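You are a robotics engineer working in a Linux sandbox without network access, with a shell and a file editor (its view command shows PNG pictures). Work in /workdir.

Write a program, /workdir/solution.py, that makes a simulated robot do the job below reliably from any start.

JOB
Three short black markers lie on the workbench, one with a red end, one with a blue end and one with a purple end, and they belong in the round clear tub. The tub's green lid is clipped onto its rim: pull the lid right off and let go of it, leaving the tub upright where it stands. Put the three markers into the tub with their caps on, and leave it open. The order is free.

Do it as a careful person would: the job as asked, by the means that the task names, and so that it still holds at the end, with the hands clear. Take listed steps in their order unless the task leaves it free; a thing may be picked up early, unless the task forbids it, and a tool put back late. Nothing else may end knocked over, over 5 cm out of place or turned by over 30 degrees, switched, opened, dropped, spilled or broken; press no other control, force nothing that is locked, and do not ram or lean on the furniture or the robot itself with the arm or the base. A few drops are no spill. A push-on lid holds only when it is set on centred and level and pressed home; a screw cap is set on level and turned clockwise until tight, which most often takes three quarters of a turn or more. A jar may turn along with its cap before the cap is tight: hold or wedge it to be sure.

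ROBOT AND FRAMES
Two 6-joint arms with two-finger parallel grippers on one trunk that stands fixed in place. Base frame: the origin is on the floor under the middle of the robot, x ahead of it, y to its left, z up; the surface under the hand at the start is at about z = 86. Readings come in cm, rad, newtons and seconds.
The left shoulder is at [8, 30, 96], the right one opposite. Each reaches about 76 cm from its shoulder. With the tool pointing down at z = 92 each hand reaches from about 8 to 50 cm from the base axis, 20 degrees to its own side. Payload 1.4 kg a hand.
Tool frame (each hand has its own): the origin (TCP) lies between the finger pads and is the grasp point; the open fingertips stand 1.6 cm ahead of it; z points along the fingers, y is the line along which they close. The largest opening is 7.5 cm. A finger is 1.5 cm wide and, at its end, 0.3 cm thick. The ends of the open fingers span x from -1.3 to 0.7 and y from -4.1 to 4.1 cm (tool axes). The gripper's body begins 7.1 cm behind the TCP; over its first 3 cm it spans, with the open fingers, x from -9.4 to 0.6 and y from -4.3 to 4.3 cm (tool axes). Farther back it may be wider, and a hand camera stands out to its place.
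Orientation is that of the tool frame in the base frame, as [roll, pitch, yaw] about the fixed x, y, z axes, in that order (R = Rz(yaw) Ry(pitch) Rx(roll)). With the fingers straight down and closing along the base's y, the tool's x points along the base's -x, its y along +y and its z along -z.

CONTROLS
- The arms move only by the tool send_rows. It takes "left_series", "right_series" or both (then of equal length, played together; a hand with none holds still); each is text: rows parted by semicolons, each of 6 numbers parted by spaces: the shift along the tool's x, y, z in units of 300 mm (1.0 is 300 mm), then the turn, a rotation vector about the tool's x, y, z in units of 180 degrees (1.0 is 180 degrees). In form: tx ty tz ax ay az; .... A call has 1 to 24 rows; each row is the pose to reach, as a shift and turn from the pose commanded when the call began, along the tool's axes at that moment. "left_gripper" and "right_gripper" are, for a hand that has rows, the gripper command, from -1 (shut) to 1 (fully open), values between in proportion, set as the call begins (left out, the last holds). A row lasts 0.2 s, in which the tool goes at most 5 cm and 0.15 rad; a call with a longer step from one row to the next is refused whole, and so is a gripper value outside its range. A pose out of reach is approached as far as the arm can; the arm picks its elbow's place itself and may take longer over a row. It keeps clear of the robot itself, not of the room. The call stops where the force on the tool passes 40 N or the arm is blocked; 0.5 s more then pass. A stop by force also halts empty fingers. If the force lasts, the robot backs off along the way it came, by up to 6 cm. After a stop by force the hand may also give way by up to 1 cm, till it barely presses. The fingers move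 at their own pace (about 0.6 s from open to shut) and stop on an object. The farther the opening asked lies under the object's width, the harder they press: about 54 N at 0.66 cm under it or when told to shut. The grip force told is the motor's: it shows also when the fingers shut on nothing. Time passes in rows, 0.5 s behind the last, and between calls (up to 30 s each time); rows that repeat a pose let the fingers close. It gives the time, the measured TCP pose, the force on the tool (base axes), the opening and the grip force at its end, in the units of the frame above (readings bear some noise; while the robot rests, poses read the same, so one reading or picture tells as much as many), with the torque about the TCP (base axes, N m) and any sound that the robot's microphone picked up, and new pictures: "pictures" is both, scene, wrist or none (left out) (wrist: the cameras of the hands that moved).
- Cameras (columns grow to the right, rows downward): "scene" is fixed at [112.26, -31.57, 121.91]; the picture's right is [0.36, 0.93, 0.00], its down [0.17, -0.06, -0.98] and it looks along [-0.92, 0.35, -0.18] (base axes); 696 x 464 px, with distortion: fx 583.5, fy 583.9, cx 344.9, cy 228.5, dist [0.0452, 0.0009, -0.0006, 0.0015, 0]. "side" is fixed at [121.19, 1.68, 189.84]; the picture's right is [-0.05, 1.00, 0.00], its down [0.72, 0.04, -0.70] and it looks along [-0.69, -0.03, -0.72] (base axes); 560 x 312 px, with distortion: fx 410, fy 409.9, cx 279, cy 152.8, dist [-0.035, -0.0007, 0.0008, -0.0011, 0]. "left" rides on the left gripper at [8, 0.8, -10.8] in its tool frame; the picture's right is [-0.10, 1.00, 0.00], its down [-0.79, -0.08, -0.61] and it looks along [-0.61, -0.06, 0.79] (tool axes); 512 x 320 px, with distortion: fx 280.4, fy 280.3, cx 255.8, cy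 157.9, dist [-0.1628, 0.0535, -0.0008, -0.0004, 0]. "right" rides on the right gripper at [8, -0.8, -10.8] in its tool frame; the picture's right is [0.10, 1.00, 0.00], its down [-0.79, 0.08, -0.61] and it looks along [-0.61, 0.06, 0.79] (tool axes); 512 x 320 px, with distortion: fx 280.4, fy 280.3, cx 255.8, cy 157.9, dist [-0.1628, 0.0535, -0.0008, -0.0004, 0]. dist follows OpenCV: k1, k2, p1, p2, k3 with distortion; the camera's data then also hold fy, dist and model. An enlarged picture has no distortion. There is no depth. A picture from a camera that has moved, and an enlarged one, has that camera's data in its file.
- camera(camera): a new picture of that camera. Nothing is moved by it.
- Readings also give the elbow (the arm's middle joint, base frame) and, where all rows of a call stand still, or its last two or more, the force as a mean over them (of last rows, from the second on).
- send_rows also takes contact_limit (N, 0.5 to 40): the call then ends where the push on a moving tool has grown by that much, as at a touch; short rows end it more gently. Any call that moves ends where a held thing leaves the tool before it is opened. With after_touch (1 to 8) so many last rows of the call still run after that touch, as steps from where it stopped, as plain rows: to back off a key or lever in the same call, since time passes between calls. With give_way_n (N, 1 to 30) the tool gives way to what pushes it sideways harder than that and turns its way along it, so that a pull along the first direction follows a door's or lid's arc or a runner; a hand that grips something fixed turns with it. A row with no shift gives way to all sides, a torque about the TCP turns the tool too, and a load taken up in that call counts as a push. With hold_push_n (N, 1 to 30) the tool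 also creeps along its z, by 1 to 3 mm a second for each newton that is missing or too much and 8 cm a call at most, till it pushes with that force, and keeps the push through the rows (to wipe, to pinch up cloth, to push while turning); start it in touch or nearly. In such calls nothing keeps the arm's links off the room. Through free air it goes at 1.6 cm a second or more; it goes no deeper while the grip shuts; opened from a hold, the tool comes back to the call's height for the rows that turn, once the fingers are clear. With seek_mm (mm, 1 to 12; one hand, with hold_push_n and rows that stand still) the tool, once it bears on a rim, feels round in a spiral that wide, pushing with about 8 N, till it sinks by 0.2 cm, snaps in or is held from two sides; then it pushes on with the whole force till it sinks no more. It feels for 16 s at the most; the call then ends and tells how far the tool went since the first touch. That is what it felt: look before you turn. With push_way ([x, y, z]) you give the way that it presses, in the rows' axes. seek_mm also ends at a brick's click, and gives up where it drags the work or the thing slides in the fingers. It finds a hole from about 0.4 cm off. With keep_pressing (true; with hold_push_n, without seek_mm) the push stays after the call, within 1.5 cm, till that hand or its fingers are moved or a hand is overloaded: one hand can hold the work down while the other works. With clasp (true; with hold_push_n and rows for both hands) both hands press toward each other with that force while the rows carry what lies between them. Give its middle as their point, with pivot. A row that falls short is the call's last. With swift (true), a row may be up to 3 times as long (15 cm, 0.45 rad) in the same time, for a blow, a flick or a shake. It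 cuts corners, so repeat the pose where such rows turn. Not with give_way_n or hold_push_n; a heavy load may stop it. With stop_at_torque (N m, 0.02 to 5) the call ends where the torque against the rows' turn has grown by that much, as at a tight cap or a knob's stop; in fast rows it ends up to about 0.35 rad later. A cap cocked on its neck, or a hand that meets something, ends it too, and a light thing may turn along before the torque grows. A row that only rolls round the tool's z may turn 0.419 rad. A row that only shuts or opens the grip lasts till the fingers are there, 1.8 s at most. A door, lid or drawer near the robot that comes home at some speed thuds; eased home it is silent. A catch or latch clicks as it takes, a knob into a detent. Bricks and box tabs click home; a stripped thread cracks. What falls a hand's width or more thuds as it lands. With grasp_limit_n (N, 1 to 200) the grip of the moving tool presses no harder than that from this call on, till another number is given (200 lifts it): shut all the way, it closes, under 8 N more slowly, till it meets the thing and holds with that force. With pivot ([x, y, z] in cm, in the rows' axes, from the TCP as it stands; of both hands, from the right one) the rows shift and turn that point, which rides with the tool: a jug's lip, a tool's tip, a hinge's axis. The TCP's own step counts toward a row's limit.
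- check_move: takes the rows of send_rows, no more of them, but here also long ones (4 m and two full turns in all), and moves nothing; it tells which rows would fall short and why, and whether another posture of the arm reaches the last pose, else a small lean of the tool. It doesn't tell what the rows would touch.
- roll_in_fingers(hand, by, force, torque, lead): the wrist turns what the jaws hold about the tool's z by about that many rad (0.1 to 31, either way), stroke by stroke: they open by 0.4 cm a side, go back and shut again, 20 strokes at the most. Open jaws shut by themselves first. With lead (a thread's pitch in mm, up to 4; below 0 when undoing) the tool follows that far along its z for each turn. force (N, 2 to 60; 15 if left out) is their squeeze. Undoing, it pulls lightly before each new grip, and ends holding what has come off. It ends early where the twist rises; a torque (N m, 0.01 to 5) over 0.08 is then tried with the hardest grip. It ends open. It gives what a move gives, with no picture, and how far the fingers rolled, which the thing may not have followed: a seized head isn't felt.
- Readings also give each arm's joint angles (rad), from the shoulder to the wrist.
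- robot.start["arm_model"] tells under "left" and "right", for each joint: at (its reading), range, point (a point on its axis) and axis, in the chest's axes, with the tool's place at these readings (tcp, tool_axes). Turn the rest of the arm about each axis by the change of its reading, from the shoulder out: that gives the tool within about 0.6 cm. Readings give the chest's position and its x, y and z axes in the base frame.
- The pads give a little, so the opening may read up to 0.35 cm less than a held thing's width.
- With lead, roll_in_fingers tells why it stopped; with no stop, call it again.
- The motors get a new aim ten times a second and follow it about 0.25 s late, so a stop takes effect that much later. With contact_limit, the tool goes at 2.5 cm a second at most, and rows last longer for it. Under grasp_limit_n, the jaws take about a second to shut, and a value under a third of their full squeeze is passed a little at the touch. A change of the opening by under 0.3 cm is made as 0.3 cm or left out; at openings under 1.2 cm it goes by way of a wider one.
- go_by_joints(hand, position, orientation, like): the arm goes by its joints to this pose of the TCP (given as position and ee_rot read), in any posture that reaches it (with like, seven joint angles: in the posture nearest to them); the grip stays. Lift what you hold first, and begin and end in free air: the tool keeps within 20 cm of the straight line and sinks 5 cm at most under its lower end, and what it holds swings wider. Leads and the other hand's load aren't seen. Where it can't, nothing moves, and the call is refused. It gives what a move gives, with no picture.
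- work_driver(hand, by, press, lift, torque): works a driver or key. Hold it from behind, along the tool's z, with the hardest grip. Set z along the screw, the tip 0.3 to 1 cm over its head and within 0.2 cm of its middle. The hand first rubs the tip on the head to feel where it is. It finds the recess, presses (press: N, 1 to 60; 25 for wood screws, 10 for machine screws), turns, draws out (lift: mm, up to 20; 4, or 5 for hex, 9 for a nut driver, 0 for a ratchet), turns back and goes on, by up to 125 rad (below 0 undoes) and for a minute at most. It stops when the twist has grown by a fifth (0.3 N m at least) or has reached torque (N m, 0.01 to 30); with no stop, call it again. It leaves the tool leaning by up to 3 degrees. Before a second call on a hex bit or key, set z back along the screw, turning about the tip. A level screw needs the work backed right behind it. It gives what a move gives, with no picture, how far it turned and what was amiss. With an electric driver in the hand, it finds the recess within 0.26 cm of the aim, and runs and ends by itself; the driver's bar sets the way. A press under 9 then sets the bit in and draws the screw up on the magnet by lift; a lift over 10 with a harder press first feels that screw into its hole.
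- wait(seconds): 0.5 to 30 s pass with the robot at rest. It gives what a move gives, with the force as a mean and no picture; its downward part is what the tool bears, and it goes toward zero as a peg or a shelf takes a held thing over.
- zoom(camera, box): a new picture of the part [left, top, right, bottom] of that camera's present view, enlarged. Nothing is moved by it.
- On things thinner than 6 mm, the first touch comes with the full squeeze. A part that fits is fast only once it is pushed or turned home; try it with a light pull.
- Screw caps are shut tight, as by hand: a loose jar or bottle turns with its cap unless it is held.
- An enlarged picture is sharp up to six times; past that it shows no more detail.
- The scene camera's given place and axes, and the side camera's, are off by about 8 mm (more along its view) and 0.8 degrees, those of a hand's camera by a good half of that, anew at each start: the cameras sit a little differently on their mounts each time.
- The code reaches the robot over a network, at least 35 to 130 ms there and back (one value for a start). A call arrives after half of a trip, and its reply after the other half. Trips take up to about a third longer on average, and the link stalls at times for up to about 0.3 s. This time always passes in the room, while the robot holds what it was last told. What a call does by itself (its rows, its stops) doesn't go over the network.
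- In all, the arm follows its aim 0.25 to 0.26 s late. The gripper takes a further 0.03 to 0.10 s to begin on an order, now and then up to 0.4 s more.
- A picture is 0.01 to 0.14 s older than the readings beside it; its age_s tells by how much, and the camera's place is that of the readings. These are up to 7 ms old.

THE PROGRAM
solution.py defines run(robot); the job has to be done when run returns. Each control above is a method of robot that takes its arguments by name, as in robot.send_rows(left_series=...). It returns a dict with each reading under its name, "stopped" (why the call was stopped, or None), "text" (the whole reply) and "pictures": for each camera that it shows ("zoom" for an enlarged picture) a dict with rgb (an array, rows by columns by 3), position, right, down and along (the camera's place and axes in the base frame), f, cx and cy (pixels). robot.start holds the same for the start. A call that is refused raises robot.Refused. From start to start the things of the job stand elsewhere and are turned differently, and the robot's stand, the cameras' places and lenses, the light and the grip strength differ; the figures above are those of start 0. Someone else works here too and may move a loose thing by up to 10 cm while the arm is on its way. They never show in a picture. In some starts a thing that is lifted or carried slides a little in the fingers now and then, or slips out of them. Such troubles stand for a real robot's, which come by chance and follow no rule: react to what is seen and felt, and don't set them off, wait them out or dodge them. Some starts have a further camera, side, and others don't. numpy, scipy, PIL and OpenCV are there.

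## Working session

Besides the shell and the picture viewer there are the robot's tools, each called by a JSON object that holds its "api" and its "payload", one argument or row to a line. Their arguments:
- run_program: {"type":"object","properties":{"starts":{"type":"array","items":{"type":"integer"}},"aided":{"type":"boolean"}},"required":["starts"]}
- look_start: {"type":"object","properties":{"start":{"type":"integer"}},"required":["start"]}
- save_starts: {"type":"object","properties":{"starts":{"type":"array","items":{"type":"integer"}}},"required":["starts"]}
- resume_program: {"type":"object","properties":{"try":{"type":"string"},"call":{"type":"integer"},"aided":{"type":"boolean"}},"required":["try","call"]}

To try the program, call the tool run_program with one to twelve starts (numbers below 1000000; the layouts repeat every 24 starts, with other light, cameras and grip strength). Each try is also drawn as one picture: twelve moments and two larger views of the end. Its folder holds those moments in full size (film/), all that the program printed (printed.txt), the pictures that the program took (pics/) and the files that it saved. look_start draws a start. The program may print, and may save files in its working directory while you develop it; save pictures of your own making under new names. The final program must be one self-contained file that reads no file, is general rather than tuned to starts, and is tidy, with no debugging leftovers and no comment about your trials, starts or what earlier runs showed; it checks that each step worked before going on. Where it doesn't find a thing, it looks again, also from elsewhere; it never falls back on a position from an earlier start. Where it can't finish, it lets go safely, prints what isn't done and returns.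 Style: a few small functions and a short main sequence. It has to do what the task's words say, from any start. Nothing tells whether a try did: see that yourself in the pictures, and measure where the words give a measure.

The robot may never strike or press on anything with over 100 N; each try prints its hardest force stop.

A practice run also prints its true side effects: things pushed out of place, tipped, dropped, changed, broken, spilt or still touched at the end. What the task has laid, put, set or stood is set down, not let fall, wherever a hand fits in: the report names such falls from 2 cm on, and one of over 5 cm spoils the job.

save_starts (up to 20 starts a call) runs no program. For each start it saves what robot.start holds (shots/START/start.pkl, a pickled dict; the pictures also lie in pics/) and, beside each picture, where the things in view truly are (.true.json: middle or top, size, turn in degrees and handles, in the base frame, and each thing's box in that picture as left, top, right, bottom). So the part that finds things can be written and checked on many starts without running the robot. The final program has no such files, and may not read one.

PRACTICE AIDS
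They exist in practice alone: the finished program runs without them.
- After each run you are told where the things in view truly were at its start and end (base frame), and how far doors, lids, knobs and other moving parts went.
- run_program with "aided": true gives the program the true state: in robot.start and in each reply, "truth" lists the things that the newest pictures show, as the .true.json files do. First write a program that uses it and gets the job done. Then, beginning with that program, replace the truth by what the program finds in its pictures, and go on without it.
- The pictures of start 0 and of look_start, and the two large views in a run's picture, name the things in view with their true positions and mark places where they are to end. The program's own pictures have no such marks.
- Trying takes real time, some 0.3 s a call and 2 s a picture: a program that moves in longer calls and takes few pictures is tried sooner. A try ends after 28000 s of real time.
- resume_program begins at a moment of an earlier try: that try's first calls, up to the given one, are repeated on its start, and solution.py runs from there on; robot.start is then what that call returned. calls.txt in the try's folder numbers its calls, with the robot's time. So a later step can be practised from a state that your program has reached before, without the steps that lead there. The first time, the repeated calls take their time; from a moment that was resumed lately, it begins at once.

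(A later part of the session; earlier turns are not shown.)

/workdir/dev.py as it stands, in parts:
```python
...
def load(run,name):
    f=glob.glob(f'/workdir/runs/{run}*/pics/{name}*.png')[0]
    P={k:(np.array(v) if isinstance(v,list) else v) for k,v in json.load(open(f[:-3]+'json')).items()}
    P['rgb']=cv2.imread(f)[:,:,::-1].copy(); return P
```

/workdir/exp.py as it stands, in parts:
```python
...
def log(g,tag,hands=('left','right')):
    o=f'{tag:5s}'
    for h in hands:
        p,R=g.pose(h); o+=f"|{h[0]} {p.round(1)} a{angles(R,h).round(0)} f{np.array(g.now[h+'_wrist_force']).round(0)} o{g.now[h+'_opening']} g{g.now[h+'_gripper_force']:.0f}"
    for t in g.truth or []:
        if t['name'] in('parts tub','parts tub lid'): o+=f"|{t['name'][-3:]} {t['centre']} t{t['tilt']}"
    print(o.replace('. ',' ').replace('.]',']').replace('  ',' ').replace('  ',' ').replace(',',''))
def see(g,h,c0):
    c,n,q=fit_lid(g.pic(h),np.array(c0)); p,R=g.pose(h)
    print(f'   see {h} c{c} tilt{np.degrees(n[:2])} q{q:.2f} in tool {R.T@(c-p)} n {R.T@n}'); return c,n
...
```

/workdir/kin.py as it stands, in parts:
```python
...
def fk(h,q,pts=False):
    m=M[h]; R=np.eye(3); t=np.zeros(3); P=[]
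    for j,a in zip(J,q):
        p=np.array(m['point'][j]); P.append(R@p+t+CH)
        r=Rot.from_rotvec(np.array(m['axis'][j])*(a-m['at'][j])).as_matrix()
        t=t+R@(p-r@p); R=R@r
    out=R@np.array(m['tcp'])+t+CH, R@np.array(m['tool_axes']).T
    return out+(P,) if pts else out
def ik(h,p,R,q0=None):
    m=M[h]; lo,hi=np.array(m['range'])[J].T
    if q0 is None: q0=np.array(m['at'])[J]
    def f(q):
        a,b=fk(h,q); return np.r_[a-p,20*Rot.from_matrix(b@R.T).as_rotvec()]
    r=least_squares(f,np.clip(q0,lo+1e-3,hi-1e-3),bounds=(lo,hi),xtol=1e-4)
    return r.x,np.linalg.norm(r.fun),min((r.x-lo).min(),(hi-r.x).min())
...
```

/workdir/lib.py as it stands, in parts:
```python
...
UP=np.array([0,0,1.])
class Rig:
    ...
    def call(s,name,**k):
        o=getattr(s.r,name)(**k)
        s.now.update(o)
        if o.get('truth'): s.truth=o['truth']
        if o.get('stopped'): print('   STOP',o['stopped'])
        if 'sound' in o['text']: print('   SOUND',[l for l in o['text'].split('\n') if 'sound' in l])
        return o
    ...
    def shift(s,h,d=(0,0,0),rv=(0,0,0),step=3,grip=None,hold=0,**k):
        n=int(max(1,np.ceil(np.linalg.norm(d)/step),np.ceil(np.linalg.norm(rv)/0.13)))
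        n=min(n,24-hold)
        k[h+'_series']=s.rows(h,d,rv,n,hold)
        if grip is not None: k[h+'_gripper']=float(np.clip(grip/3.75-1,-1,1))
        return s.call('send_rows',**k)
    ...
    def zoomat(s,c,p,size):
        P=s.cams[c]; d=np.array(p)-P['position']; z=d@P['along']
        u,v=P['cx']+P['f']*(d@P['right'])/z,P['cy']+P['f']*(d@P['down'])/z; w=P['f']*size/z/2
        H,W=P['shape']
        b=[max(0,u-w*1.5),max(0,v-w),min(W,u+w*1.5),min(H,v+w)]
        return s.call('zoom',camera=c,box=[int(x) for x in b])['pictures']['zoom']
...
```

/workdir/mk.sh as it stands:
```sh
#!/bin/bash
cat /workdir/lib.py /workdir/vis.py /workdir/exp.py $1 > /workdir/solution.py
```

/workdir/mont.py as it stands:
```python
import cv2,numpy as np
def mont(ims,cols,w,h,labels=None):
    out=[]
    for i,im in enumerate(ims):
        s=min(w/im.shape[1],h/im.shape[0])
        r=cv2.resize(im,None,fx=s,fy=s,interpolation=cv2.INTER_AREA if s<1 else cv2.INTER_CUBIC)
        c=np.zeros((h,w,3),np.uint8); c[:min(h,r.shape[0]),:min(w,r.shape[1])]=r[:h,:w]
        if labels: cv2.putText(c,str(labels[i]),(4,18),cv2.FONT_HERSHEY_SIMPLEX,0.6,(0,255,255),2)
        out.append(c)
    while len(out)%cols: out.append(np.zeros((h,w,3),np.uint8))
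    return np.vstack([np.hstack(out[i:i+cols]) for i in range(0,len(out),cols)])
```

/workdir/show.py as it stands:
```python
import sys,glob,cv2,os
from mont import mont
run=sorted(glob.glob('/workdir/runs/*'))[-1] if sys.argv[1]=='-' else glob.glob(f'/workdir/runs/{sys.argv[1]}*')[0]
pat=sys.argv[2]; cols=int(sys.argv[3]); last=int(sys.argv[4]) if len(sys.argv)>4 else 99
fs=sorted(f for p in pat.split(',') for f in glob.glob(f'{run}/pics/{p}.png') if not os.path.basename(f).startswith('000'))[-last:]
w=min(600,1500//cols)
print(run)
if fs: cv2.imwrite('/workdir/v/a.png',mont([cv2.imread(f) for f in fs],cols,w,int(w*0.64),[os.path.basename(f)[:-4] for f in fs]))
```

{"api": "resume_program", "payload": {
  "try": "010_start0",
  "call": 14,
  "aided": true
}}

```text
start 0: the program ran to its end; ended at 35 s after 16 calls; force stops 0; side effects: tub tipped; tub was pushed out of place; picture: runs/011_start0/film.png
truly, at the start (base frame, cm): parts tub middle [50.1, -11.9, 91.5], turned 95.0 degrees; mini marker middle [47.3, 0.0, 86.9], turned -90.0 degrees; mini marker middle [53.3, 6.0, 86.9], turned -90.0 degrees; mini marker middle [47.3, 13.0, 86.9], turned -90.0 degrees; marker cap middle [44.3, 13.0, 86.9], turned -90.0 degrees; parts tub lid middle [50.1, -11.9, 96.7], turned 95.0 degrees; thick printed peg middle [65.5, -29.5, 87.5], turned -90.0 degrees; marker cap middle [50.3, 6.0, 86.9], turned -90.0 degrees; printed peg middle [67.0, -24.5, 87.5], turned -90.0 degrees; printed hook middle [68.1, -36.6, 86.4], turned -140.0 degrees; marker cap middle [44.3, 0.0, 86.9], turned -90.0 degrees; model kit runner middle [71.0, 21.0, 86.3], turned -84.0 degrees; model gear middle [72.5, 24.2, 86.3], turned -84.0 degrees; model wheel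 middle [69.7, 18.3, 86.3], turned -84.0 degrees; bent steel tab middle [72.2, 37.0, 88.7], turned to 40.0 degrees (shut -20.0, open 70.0); index card middle [68.0, -11.5, 86.1], turned -94.0 degrees
truly, at the end (base frame, cm): parts tub middle [50.3, -6.8, 91.4], turned 15.0 degrees; mini marker middle [47.3, 0.0, 86.9], turned -90.0 degrees; mini marker middle [53.3, 6.0, 86.9], turned -90.0 degrees; mini marker middle [47.3, 13.0, 86.9], turned -90.0 degrees; parts tub lid middle [50.2, -12.0, 91.8], turned 15.0 degrees; marker cap middle [44.3, 0.0, 86.9], turned -90.0 degrees; marker cap middle [50.3, 6.0, 86.9], turned -90.0 degrees; printed peg middle [67.0, -24.5, 87.5], turned -90.0 degrees; index card middle [68.0, -11.5, 86.1], turned -94.0 degrees; thick printed peg middle [65.5, -29.5, 87.5], turned -90.0 degrees; marker cap middle [44.3, 13.0, 86.9], turned -90.0 degrees; index card middle [68.5, 3.5, 86.1], turned -87.0 degrees; printed hook middle [68.1, -36.6, 86.4], turned -140.0 degrees; printed hook middle [75.1, -27.9, 86.4], turned -65.0 degrees; printed base plate middle [78.5, -13.5, 86.6], turned -86.0 degrees; printed test cube middle [76.0, -38.5, 87.0], turned -75.0 degrees
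truly, parts that move: bent steel tab turns from -20 (shut) to 70 (open) degrees: 40 at the start, 40 to 40 on the way, 40 at the end
press|l [46.9 -4.8 98.4] a[-70 3 0] f[-2 2 1] o3.01 g0|r [ 52 -16.2 99.2] a[25 59 -0] f[4 2 4] o0.0 g41|tub [50.3 -11.9 91.5] t0|lid [50.3 -11.9 96.7] t0
press|l [46.9 -4.8 98.4] a[-70 3 0] f[-0 1 -1] o3.01 g0|r [ 52 -16.2 99.1] a[25 58 -0] f[3 1 7] o0.0 g42|tub [50.3 -11.9 91.5] t0|lid [50.3 -11.9 96.7] t0
press|l [46.9 -4.8 98.4] a[-70 3 0] f[-2 2 -0] o3.01 g0|r [ 52 -16.2 99.1] a[25 58 -0] f[-4 -0 8] o0.0 g41|tub [50.3 -11.9 91.5] t0|lid [50.3 -11.9 96.7] t0
press|l [46.9 -4.8 98.4] a[-70 3 0] f[-2 1 1] o3.01 g0|r [ 52 -16.1 99 ] a[25 59 -0] f[-3 -1 10] o0.0 g42|tub [50.3 -11.9 91.5] t0|lid [50.3 -11.9 96.7] t0
press|l [46.9 -4.8 98.4] a[-70 3 0] f[-1 1 -0] o3.01 g0|r [ 52.2 -16.2 98.9] a[24 58 -0] f[-4 -1 13] o0.0 g42|tub [50.4 -11.9 91.6] t1|lid [50.5 -12.0 96.8] t1
press|l [46.9 -4.8 98.4] a[-70 3 0] f[-1 1 -0] o3.01 g0|r [ 52.5 -16.3 98.9] a[24 58 -1] f[-2 -1 15] o0.0 g41|tub [50.6 -12.0 91.7] t3|lid [50.8 -12.1 96.9] t3
press|l [46.9 -4.8 98.4] a[-70 3 0] f[-2 2 -0] o3.01 g0|r [ 52.7 -16.3 98.8] a[23 58 -1] f[-6 -1 17] o0.0 g42|tub [50.7 -12.1 91.8] t5|lid [51.1 -12.3 97.0] t5
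in |l [47.1 -5.5 99 ] a[-70 3 0] f[-3 3 1] o3.01 g0|r [ 52.7 -16.3 98.8] a[23 58 -1] f[-6 -3 17] o0.0 g42|tub [50.7 -12.1 91.8] t4|lid [51.1 -12.3 97.0] t5
in |l [47.3 -6.2 99.3] a[-70 3 -0] f[-4 3 2] o3.01 g0|r [ 52.8 -16.6 98.8] a[22 58 -1] f[-4 -3 17] o0.0 g41|tub [50.9 -12.2 92.0] t6|lid [51.3 -12.6 97.2] t6
in |l [47.6 -6.8 99.8] a[-70 2 -1] f[-4 4 2] o3.01 g0|r [ 53.2 -17.2 98.7] a[20 58 -3] f[-3 -3 17] o0.0 g41|tub [51.1 -12.6 92.2] t10|lid [51.6 -13.3 97.4] t10
in |l [ 48.1 -7.4 100.3] a[-70 1 -1] f[-5 4 3] o3.01 g0|r [ 53.6 -17.8 98.6] a[17 57 -4] f[-1 -4 16] o0.0 g41|tub [51.4 -13.0 92.5] t14|lid [52.2 -14.0 97.6] t14
   see left c[ 51.7  -14.67  99.24] tilt[10.18 -7.63] q0.67 in tool [-0.82  0.94  8.08] n [-0.14 -0.98  0.17]
pinch|l [ 48 -7.8 100.2] a[-70 2 -1] f[-2 3 3] o0.0 g40|r [ 49.5 -17.1 91.5] a[31 71 2] f[ 0 -1 1] o0.0 g42|tub [50.2 -6.7 91.4] t85|lid [50.0 -11.9 91.8] t85
   see left c[ 49.35 -12.72  93.58] tilt[ -7.16 -56.34] q0.45 in tool [0.55 6.44 5.3 ] n [ 0.45 -0.16  0.88]
CMD {'left': [47.989, -8.033, 98.722, -0.383, 2.092, -1.977], 'right': [49.016, -16.807, 91.18, -0.612, 2.779, 0.156]}
```

```bash
cd /workdir; python3 show.py - '*' 3 3; tail -1 $(ls -d runs/* | tail -1)/calls.txt; head -4 $(ls -d runs/* | tail -1)/printed.txt; ls $(ls -d runs/* | tail -1)
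```

```text
/workdir/runs/011_start0
30 35.4 s zoom
press|l [46.9 -4.8 98.4] a[-70 3 0] f[-2 2 1] o3.01 g0|r [ 52 -16.2 99.2] a[25 59 -0] f[4 2 4] o0.0 g41|tub [50.3 -11.9 91.5] t0|lid [50.3 -11.9 96.7] t0
press|l [46.9 -4.8 98.4] a[-70 3 0] f[-0 1 -1] o3.01 g0|r [ 52 -16.2 99.1] a[25 58 -0] f[3 1 7] o0.0 g42|tub [50.3 -11.9 91.5] t0|lid [50.3 -11.9 96.7] t0
press|l [46.9 -4.8 98.4] a[-70 3 0] f[-2 2 -0] o3.01 g0|r [ 52 -16.2 99.1] a[25 58 -0] f[-4 -0 8] o0.0 g41|tub [50.3 -11.9 91.5] t0|lid [50.3 -11.9 96.7] t0
press|l [46.9 -4.8 98.4] a[-70 3 0] f[-2 1 1] o3.01 g0|r [ 52 -16.1 99 ] a[25 59 -0] f[-3 -1 10] o0.0 g42|tub [50.3 -11.9 91.5] t0|lid [50.3 -11.9 96.7] t0
calls.txt
data.pkl
film
film.png
pics
printed.txt
solution.py
```

View /workdir/v/a.png

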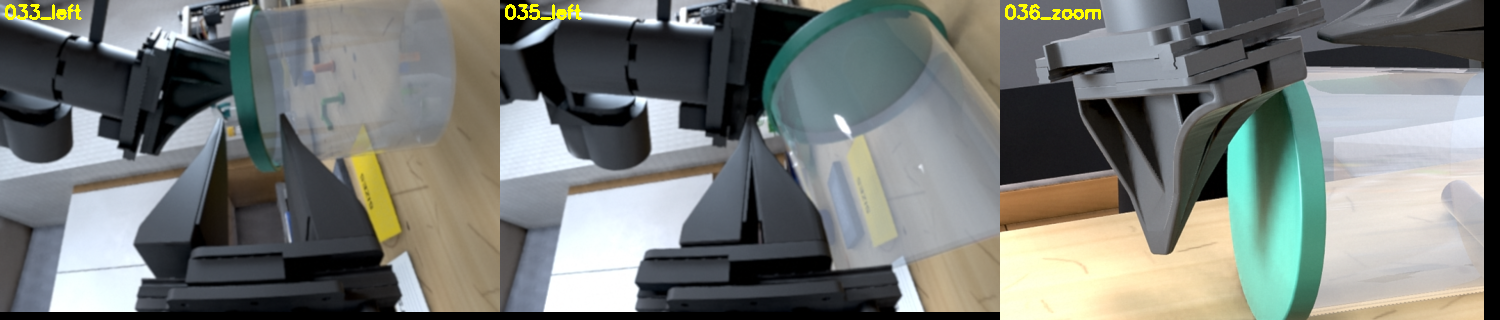

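```bash
cd /workdir; cat >> kin.py <<'E'
def jac(h,q):
    p,R=fk(h,q); Jm=np.zeros((6,6))
    for i in range(6):
        d=np.array(q,float); d[i]+=1e-5; a,b=fk(h,d)
        Jm[:3,i]=(a-p)/1e-5/100; Jm[3:,i]=Rot.from_matrix(b@R.T).as_rotvec()/1e-5
    return Jm
E
cat > ident.py <<'E'
from kin import *
import sys,glob
np.set_printoptions(precision=2,suppress=True,linewidth=200)
D=pickle.load(open(glob.glob(f'runs/{sys.argv[1]}*/data.pkl')[0],'rb'))
for h in sys.argv[2:]:
  for tag,now,cmd in D:
    q=np.array(now[h+'_joint angles'])[J]; qc,e,_=ik(h,*cmd[h],q)
    F=np.array(now.get(h+'_mean force',now[h+'_wrist_force']) if 0 else now[h+'_wrist_force']); T=now[h+'_ft_torque']
    tau=jac(h,q).T@np.r_[F,T]
    print(h[0],tag,'dq',(q-qc)*100,'tau',tau,'k',(tau/(q-qc)).round(0))
E
python3 ident.py 011 right | sed -n '2,11p'
```

```text
r press dq [ 0.34 -2.74 -1.91 -1.34  0.09 -0.29] tau [ 0.25 -3.09 -2.93 -1.19 -0.12  0.03] k [  73.  113.  154.   89. -132.   -9.]
r press dq [ 0.14 -4.7  -2.51 -2.34 -0.07  0.01] tau [ 0.34 -3.53 -1.74  0.26 -0.13  0.03] k [246.  75.  70. -11. 187. 326.]
r press dq [ 0.26 -6.43 -3.28 -2.83 -0.19 -0.17] tau [-0.06 -4.42 -2.58 -0.1  -0.04  0.04] k [-22.  69.  79.   3.  22. -22.]
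r press dq [ 0.14 -7.95 -4.65 -3.61  0.24 -0.06] tau [ 0.23 -6.11 -3.61 -0.21 -0.16  0.05] k [160.  77.  78.   6. -69. -79.]
r press dq [-0.14 -9.66 -5.59 -5.56  0.9   0.04] tau [-0.24 -7.08 -4.63 -0.73 -0.01  0.03] k [166.  73.  83.  13.  -1.  63.]
r press dq [ -0.45 -11.06  -7.11  -7.9    1.7   -0.37] tau [ 0.16 -7.81 -4.4  -0.07 -0.12  0.04] k [-35.  71.  62.   1.  -7. -10.]
r in dq [ -0.45 -11.06  -7.11  -7.9    1.7   -0.37] tau [-0.52 -8.13 -4.57 -0.11  0.14  0.03] k [114.  74.  64.   1.   8.  -7.]
r in dq [ -0.95 -11.06  -7.11  -8.2    2.2   -0.67] tau [-0.93 -8.12 -4.79 -0.36  0.28 -0.06] k [98. 73. 67.  4. 13.  9.]
r in dq [ -1.45 -10.66  -7.11  -8.9    4.5   -1.07] tau [-1.24 -7.77 -4.84 -0.59  0.39 -0.05] k [85. 73. 68.  7.  9.  5.]
r in dq [ -2.05 -10.16  -7.11 -10.3    6.6   -1.77] tau [-1.85 -7.58 -5.01 -0.91  0.68 -0.15] k [90. 75. 70.  9. 10.  8.]
```

```bash
cd /workdir; tail -4 runs/006_start0/calls.txt | tr '\n' ';'; cat > e8.py <<'E'
def run(robot):
    g=Rig(robot); c=np.array([51.7,-12.4,97])
    for o in(3.5,3.9,4.4,5.0):
        g.shift('left',grip=o,hold=3); log(g,'open')
        see(g,'left',c+[-1.7,-.3,1.2])
    g.zoomat('scene',c-UP*2,13)
    g.call('zoom',camera='left',box=[150,60,330,180])
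E
./mk.sh e8.py
```

```text
35 35.5 s camera;36 37.1 s send_rows;37 37.2 s camera;38 37.3 s zoom;
```

{"api": "resume_program", "payload": {
  "try": "006_start0",
  "call": 38,
  "aided": true
}}

```text
start 0: the program ran to its end; ended at 48 s after 10 calls; force stops 0; side effects: tub is still touched; tub/cap is still touched; picture: runs/012_start0/film.png
truly, at the start (base frame, cm): parts tub middle [50.1, -11.9, 91.5], turned 95.0 degrees; mini marker middle [47.3, 0.0, 86.9], turned -90.0 degrees; mini marker middle [53.3, 6.0, 86.9], turned -90.0 degrees; mini marker middle [47.3, 13.0, 86.9], turned -90.0 degrees; marker cap middle [44.3, 13.0, 86.9], turned -90.0 degrees; parts tub lid middle [50.1, -11.9, 96.7], turned 95.0 degrees; thick printed peg middle [65.5, -29.5, 87.5], turned -90.0 degrees; marker cap middle [50.3, 6.0, 86.9], turned -90.0 degrees; printed peg middle [67.0, -24.5, 87.5], turned -90.0 degrees; printed hook middle [68.1, -36.6, 86.4], turned -140.0 degrees; marker cap middle [44.3, 0.0, 86.9], turned -90.0 degrees; model kit runner middle [71.0, 21.0, 86.3], turned -84.0 degrees; model gear middle [72.5, 24.2, 86.3], turned -84.0 degrees; model wheel middle [69.7, 18.3, 86.3], turned -84.0 degrees; bent steel tab middle [72.2, 37.0, 88.7], turned to 40.0 degrees (shut -20.0, open 70.0); index card middle [68.0, -11.5, 86.1], turned -94.0 degrees
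truly, at the end (base frame, cm): parts tub middle [51.9, -12.1, 91.8], turned 89.0 degrees; mini marker middle [47.3, 0.0, 86.9], turned -90.0 degrees; mini marker middle [53.3, 6.0, 86.9], turned -90.0 degrees; mini marker middle [47.3, 13.0, 86.9], turned -90.0 degrees; parts tub lid middle [51.7, -12.6, 97.1], turned 89.0 degrees; marker cap middle [44.3, 0.0, 86.9], turned -90.0 degrees; marker cap middle [50.3, 6.0, 86.9], turned -90.0 degrees; index card middle [68.0, -11.5, 86.1], turned -94.0 degrees; index card middle [68.5, 3.5, 86.1], turned -87.0 degrees; printed peg middle [67.0, -24.5, 87.5], turned -90.0 degrees; thick printed peg middle [65.5, -29.5, 87.5], turned -90.0 degrees; marker cap middle [44.3, 13.0, 86.9], turned -90.0 degrees; printed base plate middle [78.5, -13.5, 86.6], turned -86.0 degrees; index card middle [79.0, 3.0, 86.1], turned -97.0 degrees; printed hook middle [68.1, -36.6, 86.4], turned -140.0 degrees; printed hook middle [75.1, -27.9, 86.4], turned -65.0 degrees
truly, parts that move: bent steel tab turns from -20 (shut) to 70 (open) degrees: 40 at the start, 40 to 40 on the way, 40 at the end
open |l [52.7 -5.7 95.9] a[-92 -1 -2] f[-1 11 3] o3.52 g0|r [ 49.3 -16.5 92.9] a[67 30 2] f[-7 -9 1] o7.5 g0|tub [51.8 -12.1 91.8] t4|lid [51.7 -12.4 97.0] t4
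   see left c[ 49.46 -12.88  98.48] tilt[-2.5  0.3] q0.80 in tool [ 2.9  -2.61  7.34] n [ 0.01 -1.    0.01]
open |l [52.7 -5.7 95.7] a[-91 -1 -1] f[ 3 10 2] o3.89 g0|r [ 49.4 -16.5 92.9] a[67 30 2] f[-6 -9 2] o7.5 g0|tub [51.8 -12.1 91.8] t4|lid [51.8 -12.4 97.0] t4
   see left c[ 50.06 -12.91  98.23] tilt[-0.89 -2.74] q0.82 in tool [ 2.38 -2.5   7.34] n [-0.01 -1.    0.06]
open |l [52.7 -5.6 95.4] a[-91 -1 -1] f[ 2 10 2] o4.37 g0|r [ 49.4 -16.5 92.9] a[67 30 2] f[ -6 -11 2] o7.5 g0|tub [51.8 -12.1 91.8] t4|lid [51.8 -12.4 97.0] t4
   see left c[ 49.54 -12.59  98.26] tilt[-2.21 -1.63] q0.78 in tool [ 2.94 -2.76  7.05] n [ 0.02 -1.    0.04]
open |l [52.7 -5.6 95.4] a[-91 -1 -1] f[ 1 10 3] o4.9 g0|r [ 49.4 -16.4 92.9] a[67 30 2] f[ -5 -10 2] o7.5 g0|tub [51.9 -12.1 91.8] t4|lid [51.7 -12.6 97.1] t4
   see left c[ 50.09 -13.06  98.32] tilt[-0.99 -3.47] q0.82 in tool [ 2.4  -2.87  7.51] n [-0.   -1.    0.07]
```

```bash
cd /workdir; python3 show.py - '*' 3 6
```

```text
/workdir/runs/012_start0
```

View /workdir/v/a.png

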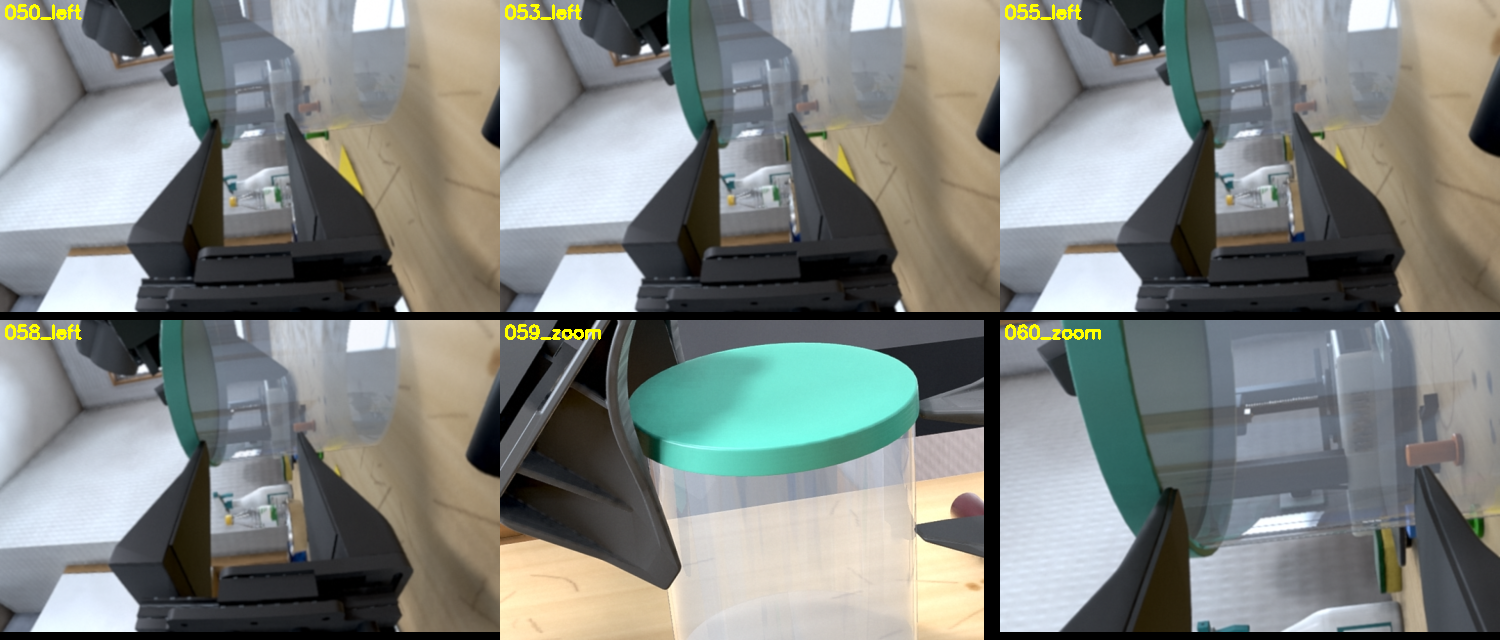

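```bash
cd /workdir; tail -1 runs/012_start0/calls.txt; cat > e8.py <<'E'
def run(robot):
    g=Rig(robot); c=np.array([51.7,-12.4,97])
    for o in(5.5,6.2,7.0):
        r=g.shift('left',grip=o,hold=3); log(g,'open'); print([k for k in r if not k.startswith(('left','right'))])
        g.call('zoom',camera='left',box=[120,40,390,220]); g.zoomat('scene',c-UP*2,13)
E
./mk.sh e8.py
```

```text
48 47.9 s zoom
```

{"api": "resume_program", "payload": {
  "try": "012_start0",
  "call": 48,
  "aided": true
}}

```text
start 0: the program ran to its end; ended at 53 s after 9 calls; force stops 0; side effects: tub is still touched; tub/cap is still touched; picture: runs/013_start0/film.png
truly, at the start (base frame, cm): parts tub middle [50.1, -11.9, 91.5], turned 95.0 degrees; mini marker middle [47.3, 0.0, 86.9], turned -90.0 degrees; mini marker middle [53.3, 6.0, 86.9], turned -90.0 degrees; mini marker middle [47.3, 13.0, 86.9], turned -90.0 degrees; marker cap middle [44.3, 13.0, 86.9], turned -90.0 degrees; parts tub lid middle [50.1, -11.9, 96.7], turned 95.0 degrees; thick printed peg middle [65.5, -29.5, 87.5], turned -90.0 degrees; marker cap middle [50.3, 6.0, 86.9], turned -90.0 degrees; printed peg middle [67.0, -24.5, 87.5], turned -90.0 degrees; printed hook middle [68.1, -36.6, 86.4], turned -140.0 degrees; marker cap middle [44.3, 0.0, 86.9], turned -90.0 degrees; model kit runner middle [71.0, 21.0, 86.3], turned -84.0 degrees; model gear middle [72.5, 24.2, 86.3], turned -84.0 degrees; model wheel middle [69.7, 18.3, 86.3], turned -84.0 degrees; bent steel tab middle [72.2, 37.0, 88.7], turned to 40.0 degrees (shut -20.0, open 70.0); index card middle [68.0, -11.5, 86.1], turned -94.0 degrees
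truly, at the end (base frame, cm): parts tub middle [51.9, -11.9, 91.6], turned 90.0 degrees; mini marker middle [47.3, 0.0, 86.9], turned -90.0 degrees; mini marker middle [53.3, 6.0, 86.9], turned -90.0 degrees; mini marker middle [47.3, 13.0, 86.9], turned -90.0 degrees; parts tub lid middle [51.7, -12.5, 97.4], turned 93.0 degrees; marker cap middle [44.3, 0.0, 86.9], turned -90.0 degrees; marker cap middle [50.3, 6.0, 86.9], turned -90.0 degrees; index card middle [68.0, -11.5, 86.1], turned -94.0 degrees; index card middle [68.5, 3.5, 86.1], turned -87.0 degrees; printed peg middle [67.0, -24.5, 87.5], turned -90.0 degrees; thick printed peg middle [65.5, -29.5, 87.5], turned -90.0 degrees; marker cap middle [44.3, 13.0, 86.9], turned -90.0 degrees; printed base plate middle [78.5, -13.5, 86.6], turned -86.0 degrees; index card middle [79.0, 3.0, 86.1], turned -97.0 degrees; printed hook middle [68.1, -36.6, 86.4], turned -140.0 degrees; printed hook middle [75.1, -27.9, 86.4], turned -65.0 degrees
truly, parts that move: bent steel tab turns from -20 (shut) to 70 (open) degrees: 40 at the start, 40 to 40 on the way, 40 at the end
open |l [52.7 -5.6 95.4] a[-91 -1 -1] f[ 2 10 2] o5.47 g0|r [ 49.4 -16.4 92.9] a[67 30 2] f[-6 -9 1] o7.5 g0|tub [51.9 -12.1 91.8] t4|lid [51.8 -12.6 97.2] t6
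['stopped', 'text', 't', 'chest position', 'chest axes', 'truth', 'pictures']
open |l [52.7 -5.6 95.4] a[-91 -1 -1] f[ 1 10 3] o6.12 g0|r [ 49.4 -16.4 92.9] a[67 30 2] f[ -5 -10 2] o7.5 g0|tub [51.9 -12.1 91.8] t4|lid [51.7 -12.6 97.4] t8
['stopped', 'text', 't', 'chest position', 'chest axes', 'truth', 'pictures']
open |l [52.7 -5.6 94.9] a[-91 0 -0] f[4 8 1] o7.0 g0|r [ 49.5 -16.3 92.9] a[67 30 1] f[ -5 -10 1] o7.5 g0|tub [51.9 -11.9 91.6] t1|lid [51.7 -12.5 97.4] t7
['stopped', 'text', 't', 'chest position', 'chest axes', 'truth', 'pictures']
```

```bash
cd /workdir; python3 show.py - '*' 3 6
```

```text
/workdir/runs/013_start0
```

View /workdir/v/a.png

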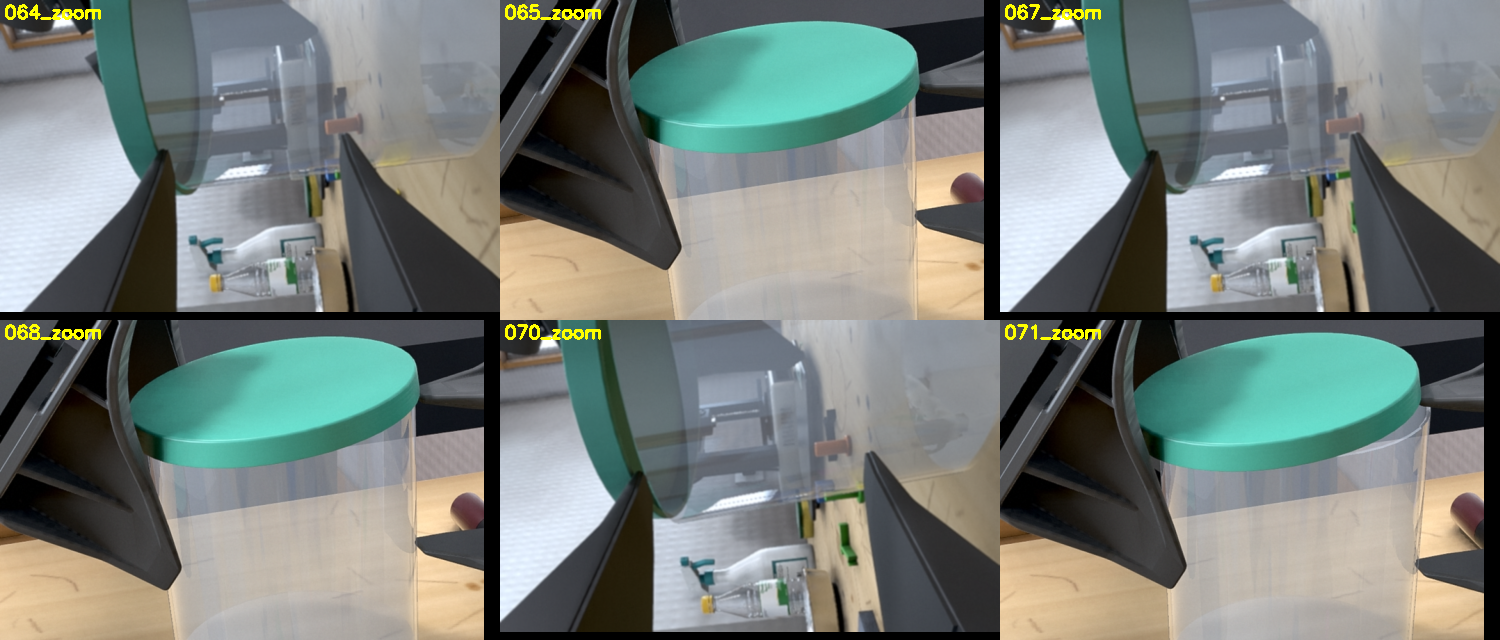

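```bash
cd /workdir
python3 -c "
import pickle,cv2
from mont import mont
S=[pickle.load(open(f'shots/{s}/start.pkl','rb')) for s in range(24)]
cv2.imwrite('v/a.png',mont([S[s]['pictures'][h]['rgb'][:,:,::-1] for h in ('left','right') for s in (1,2,3,4,11,13,15,20,21,22)],5,320,200))
"
```

```text
(no output)
```

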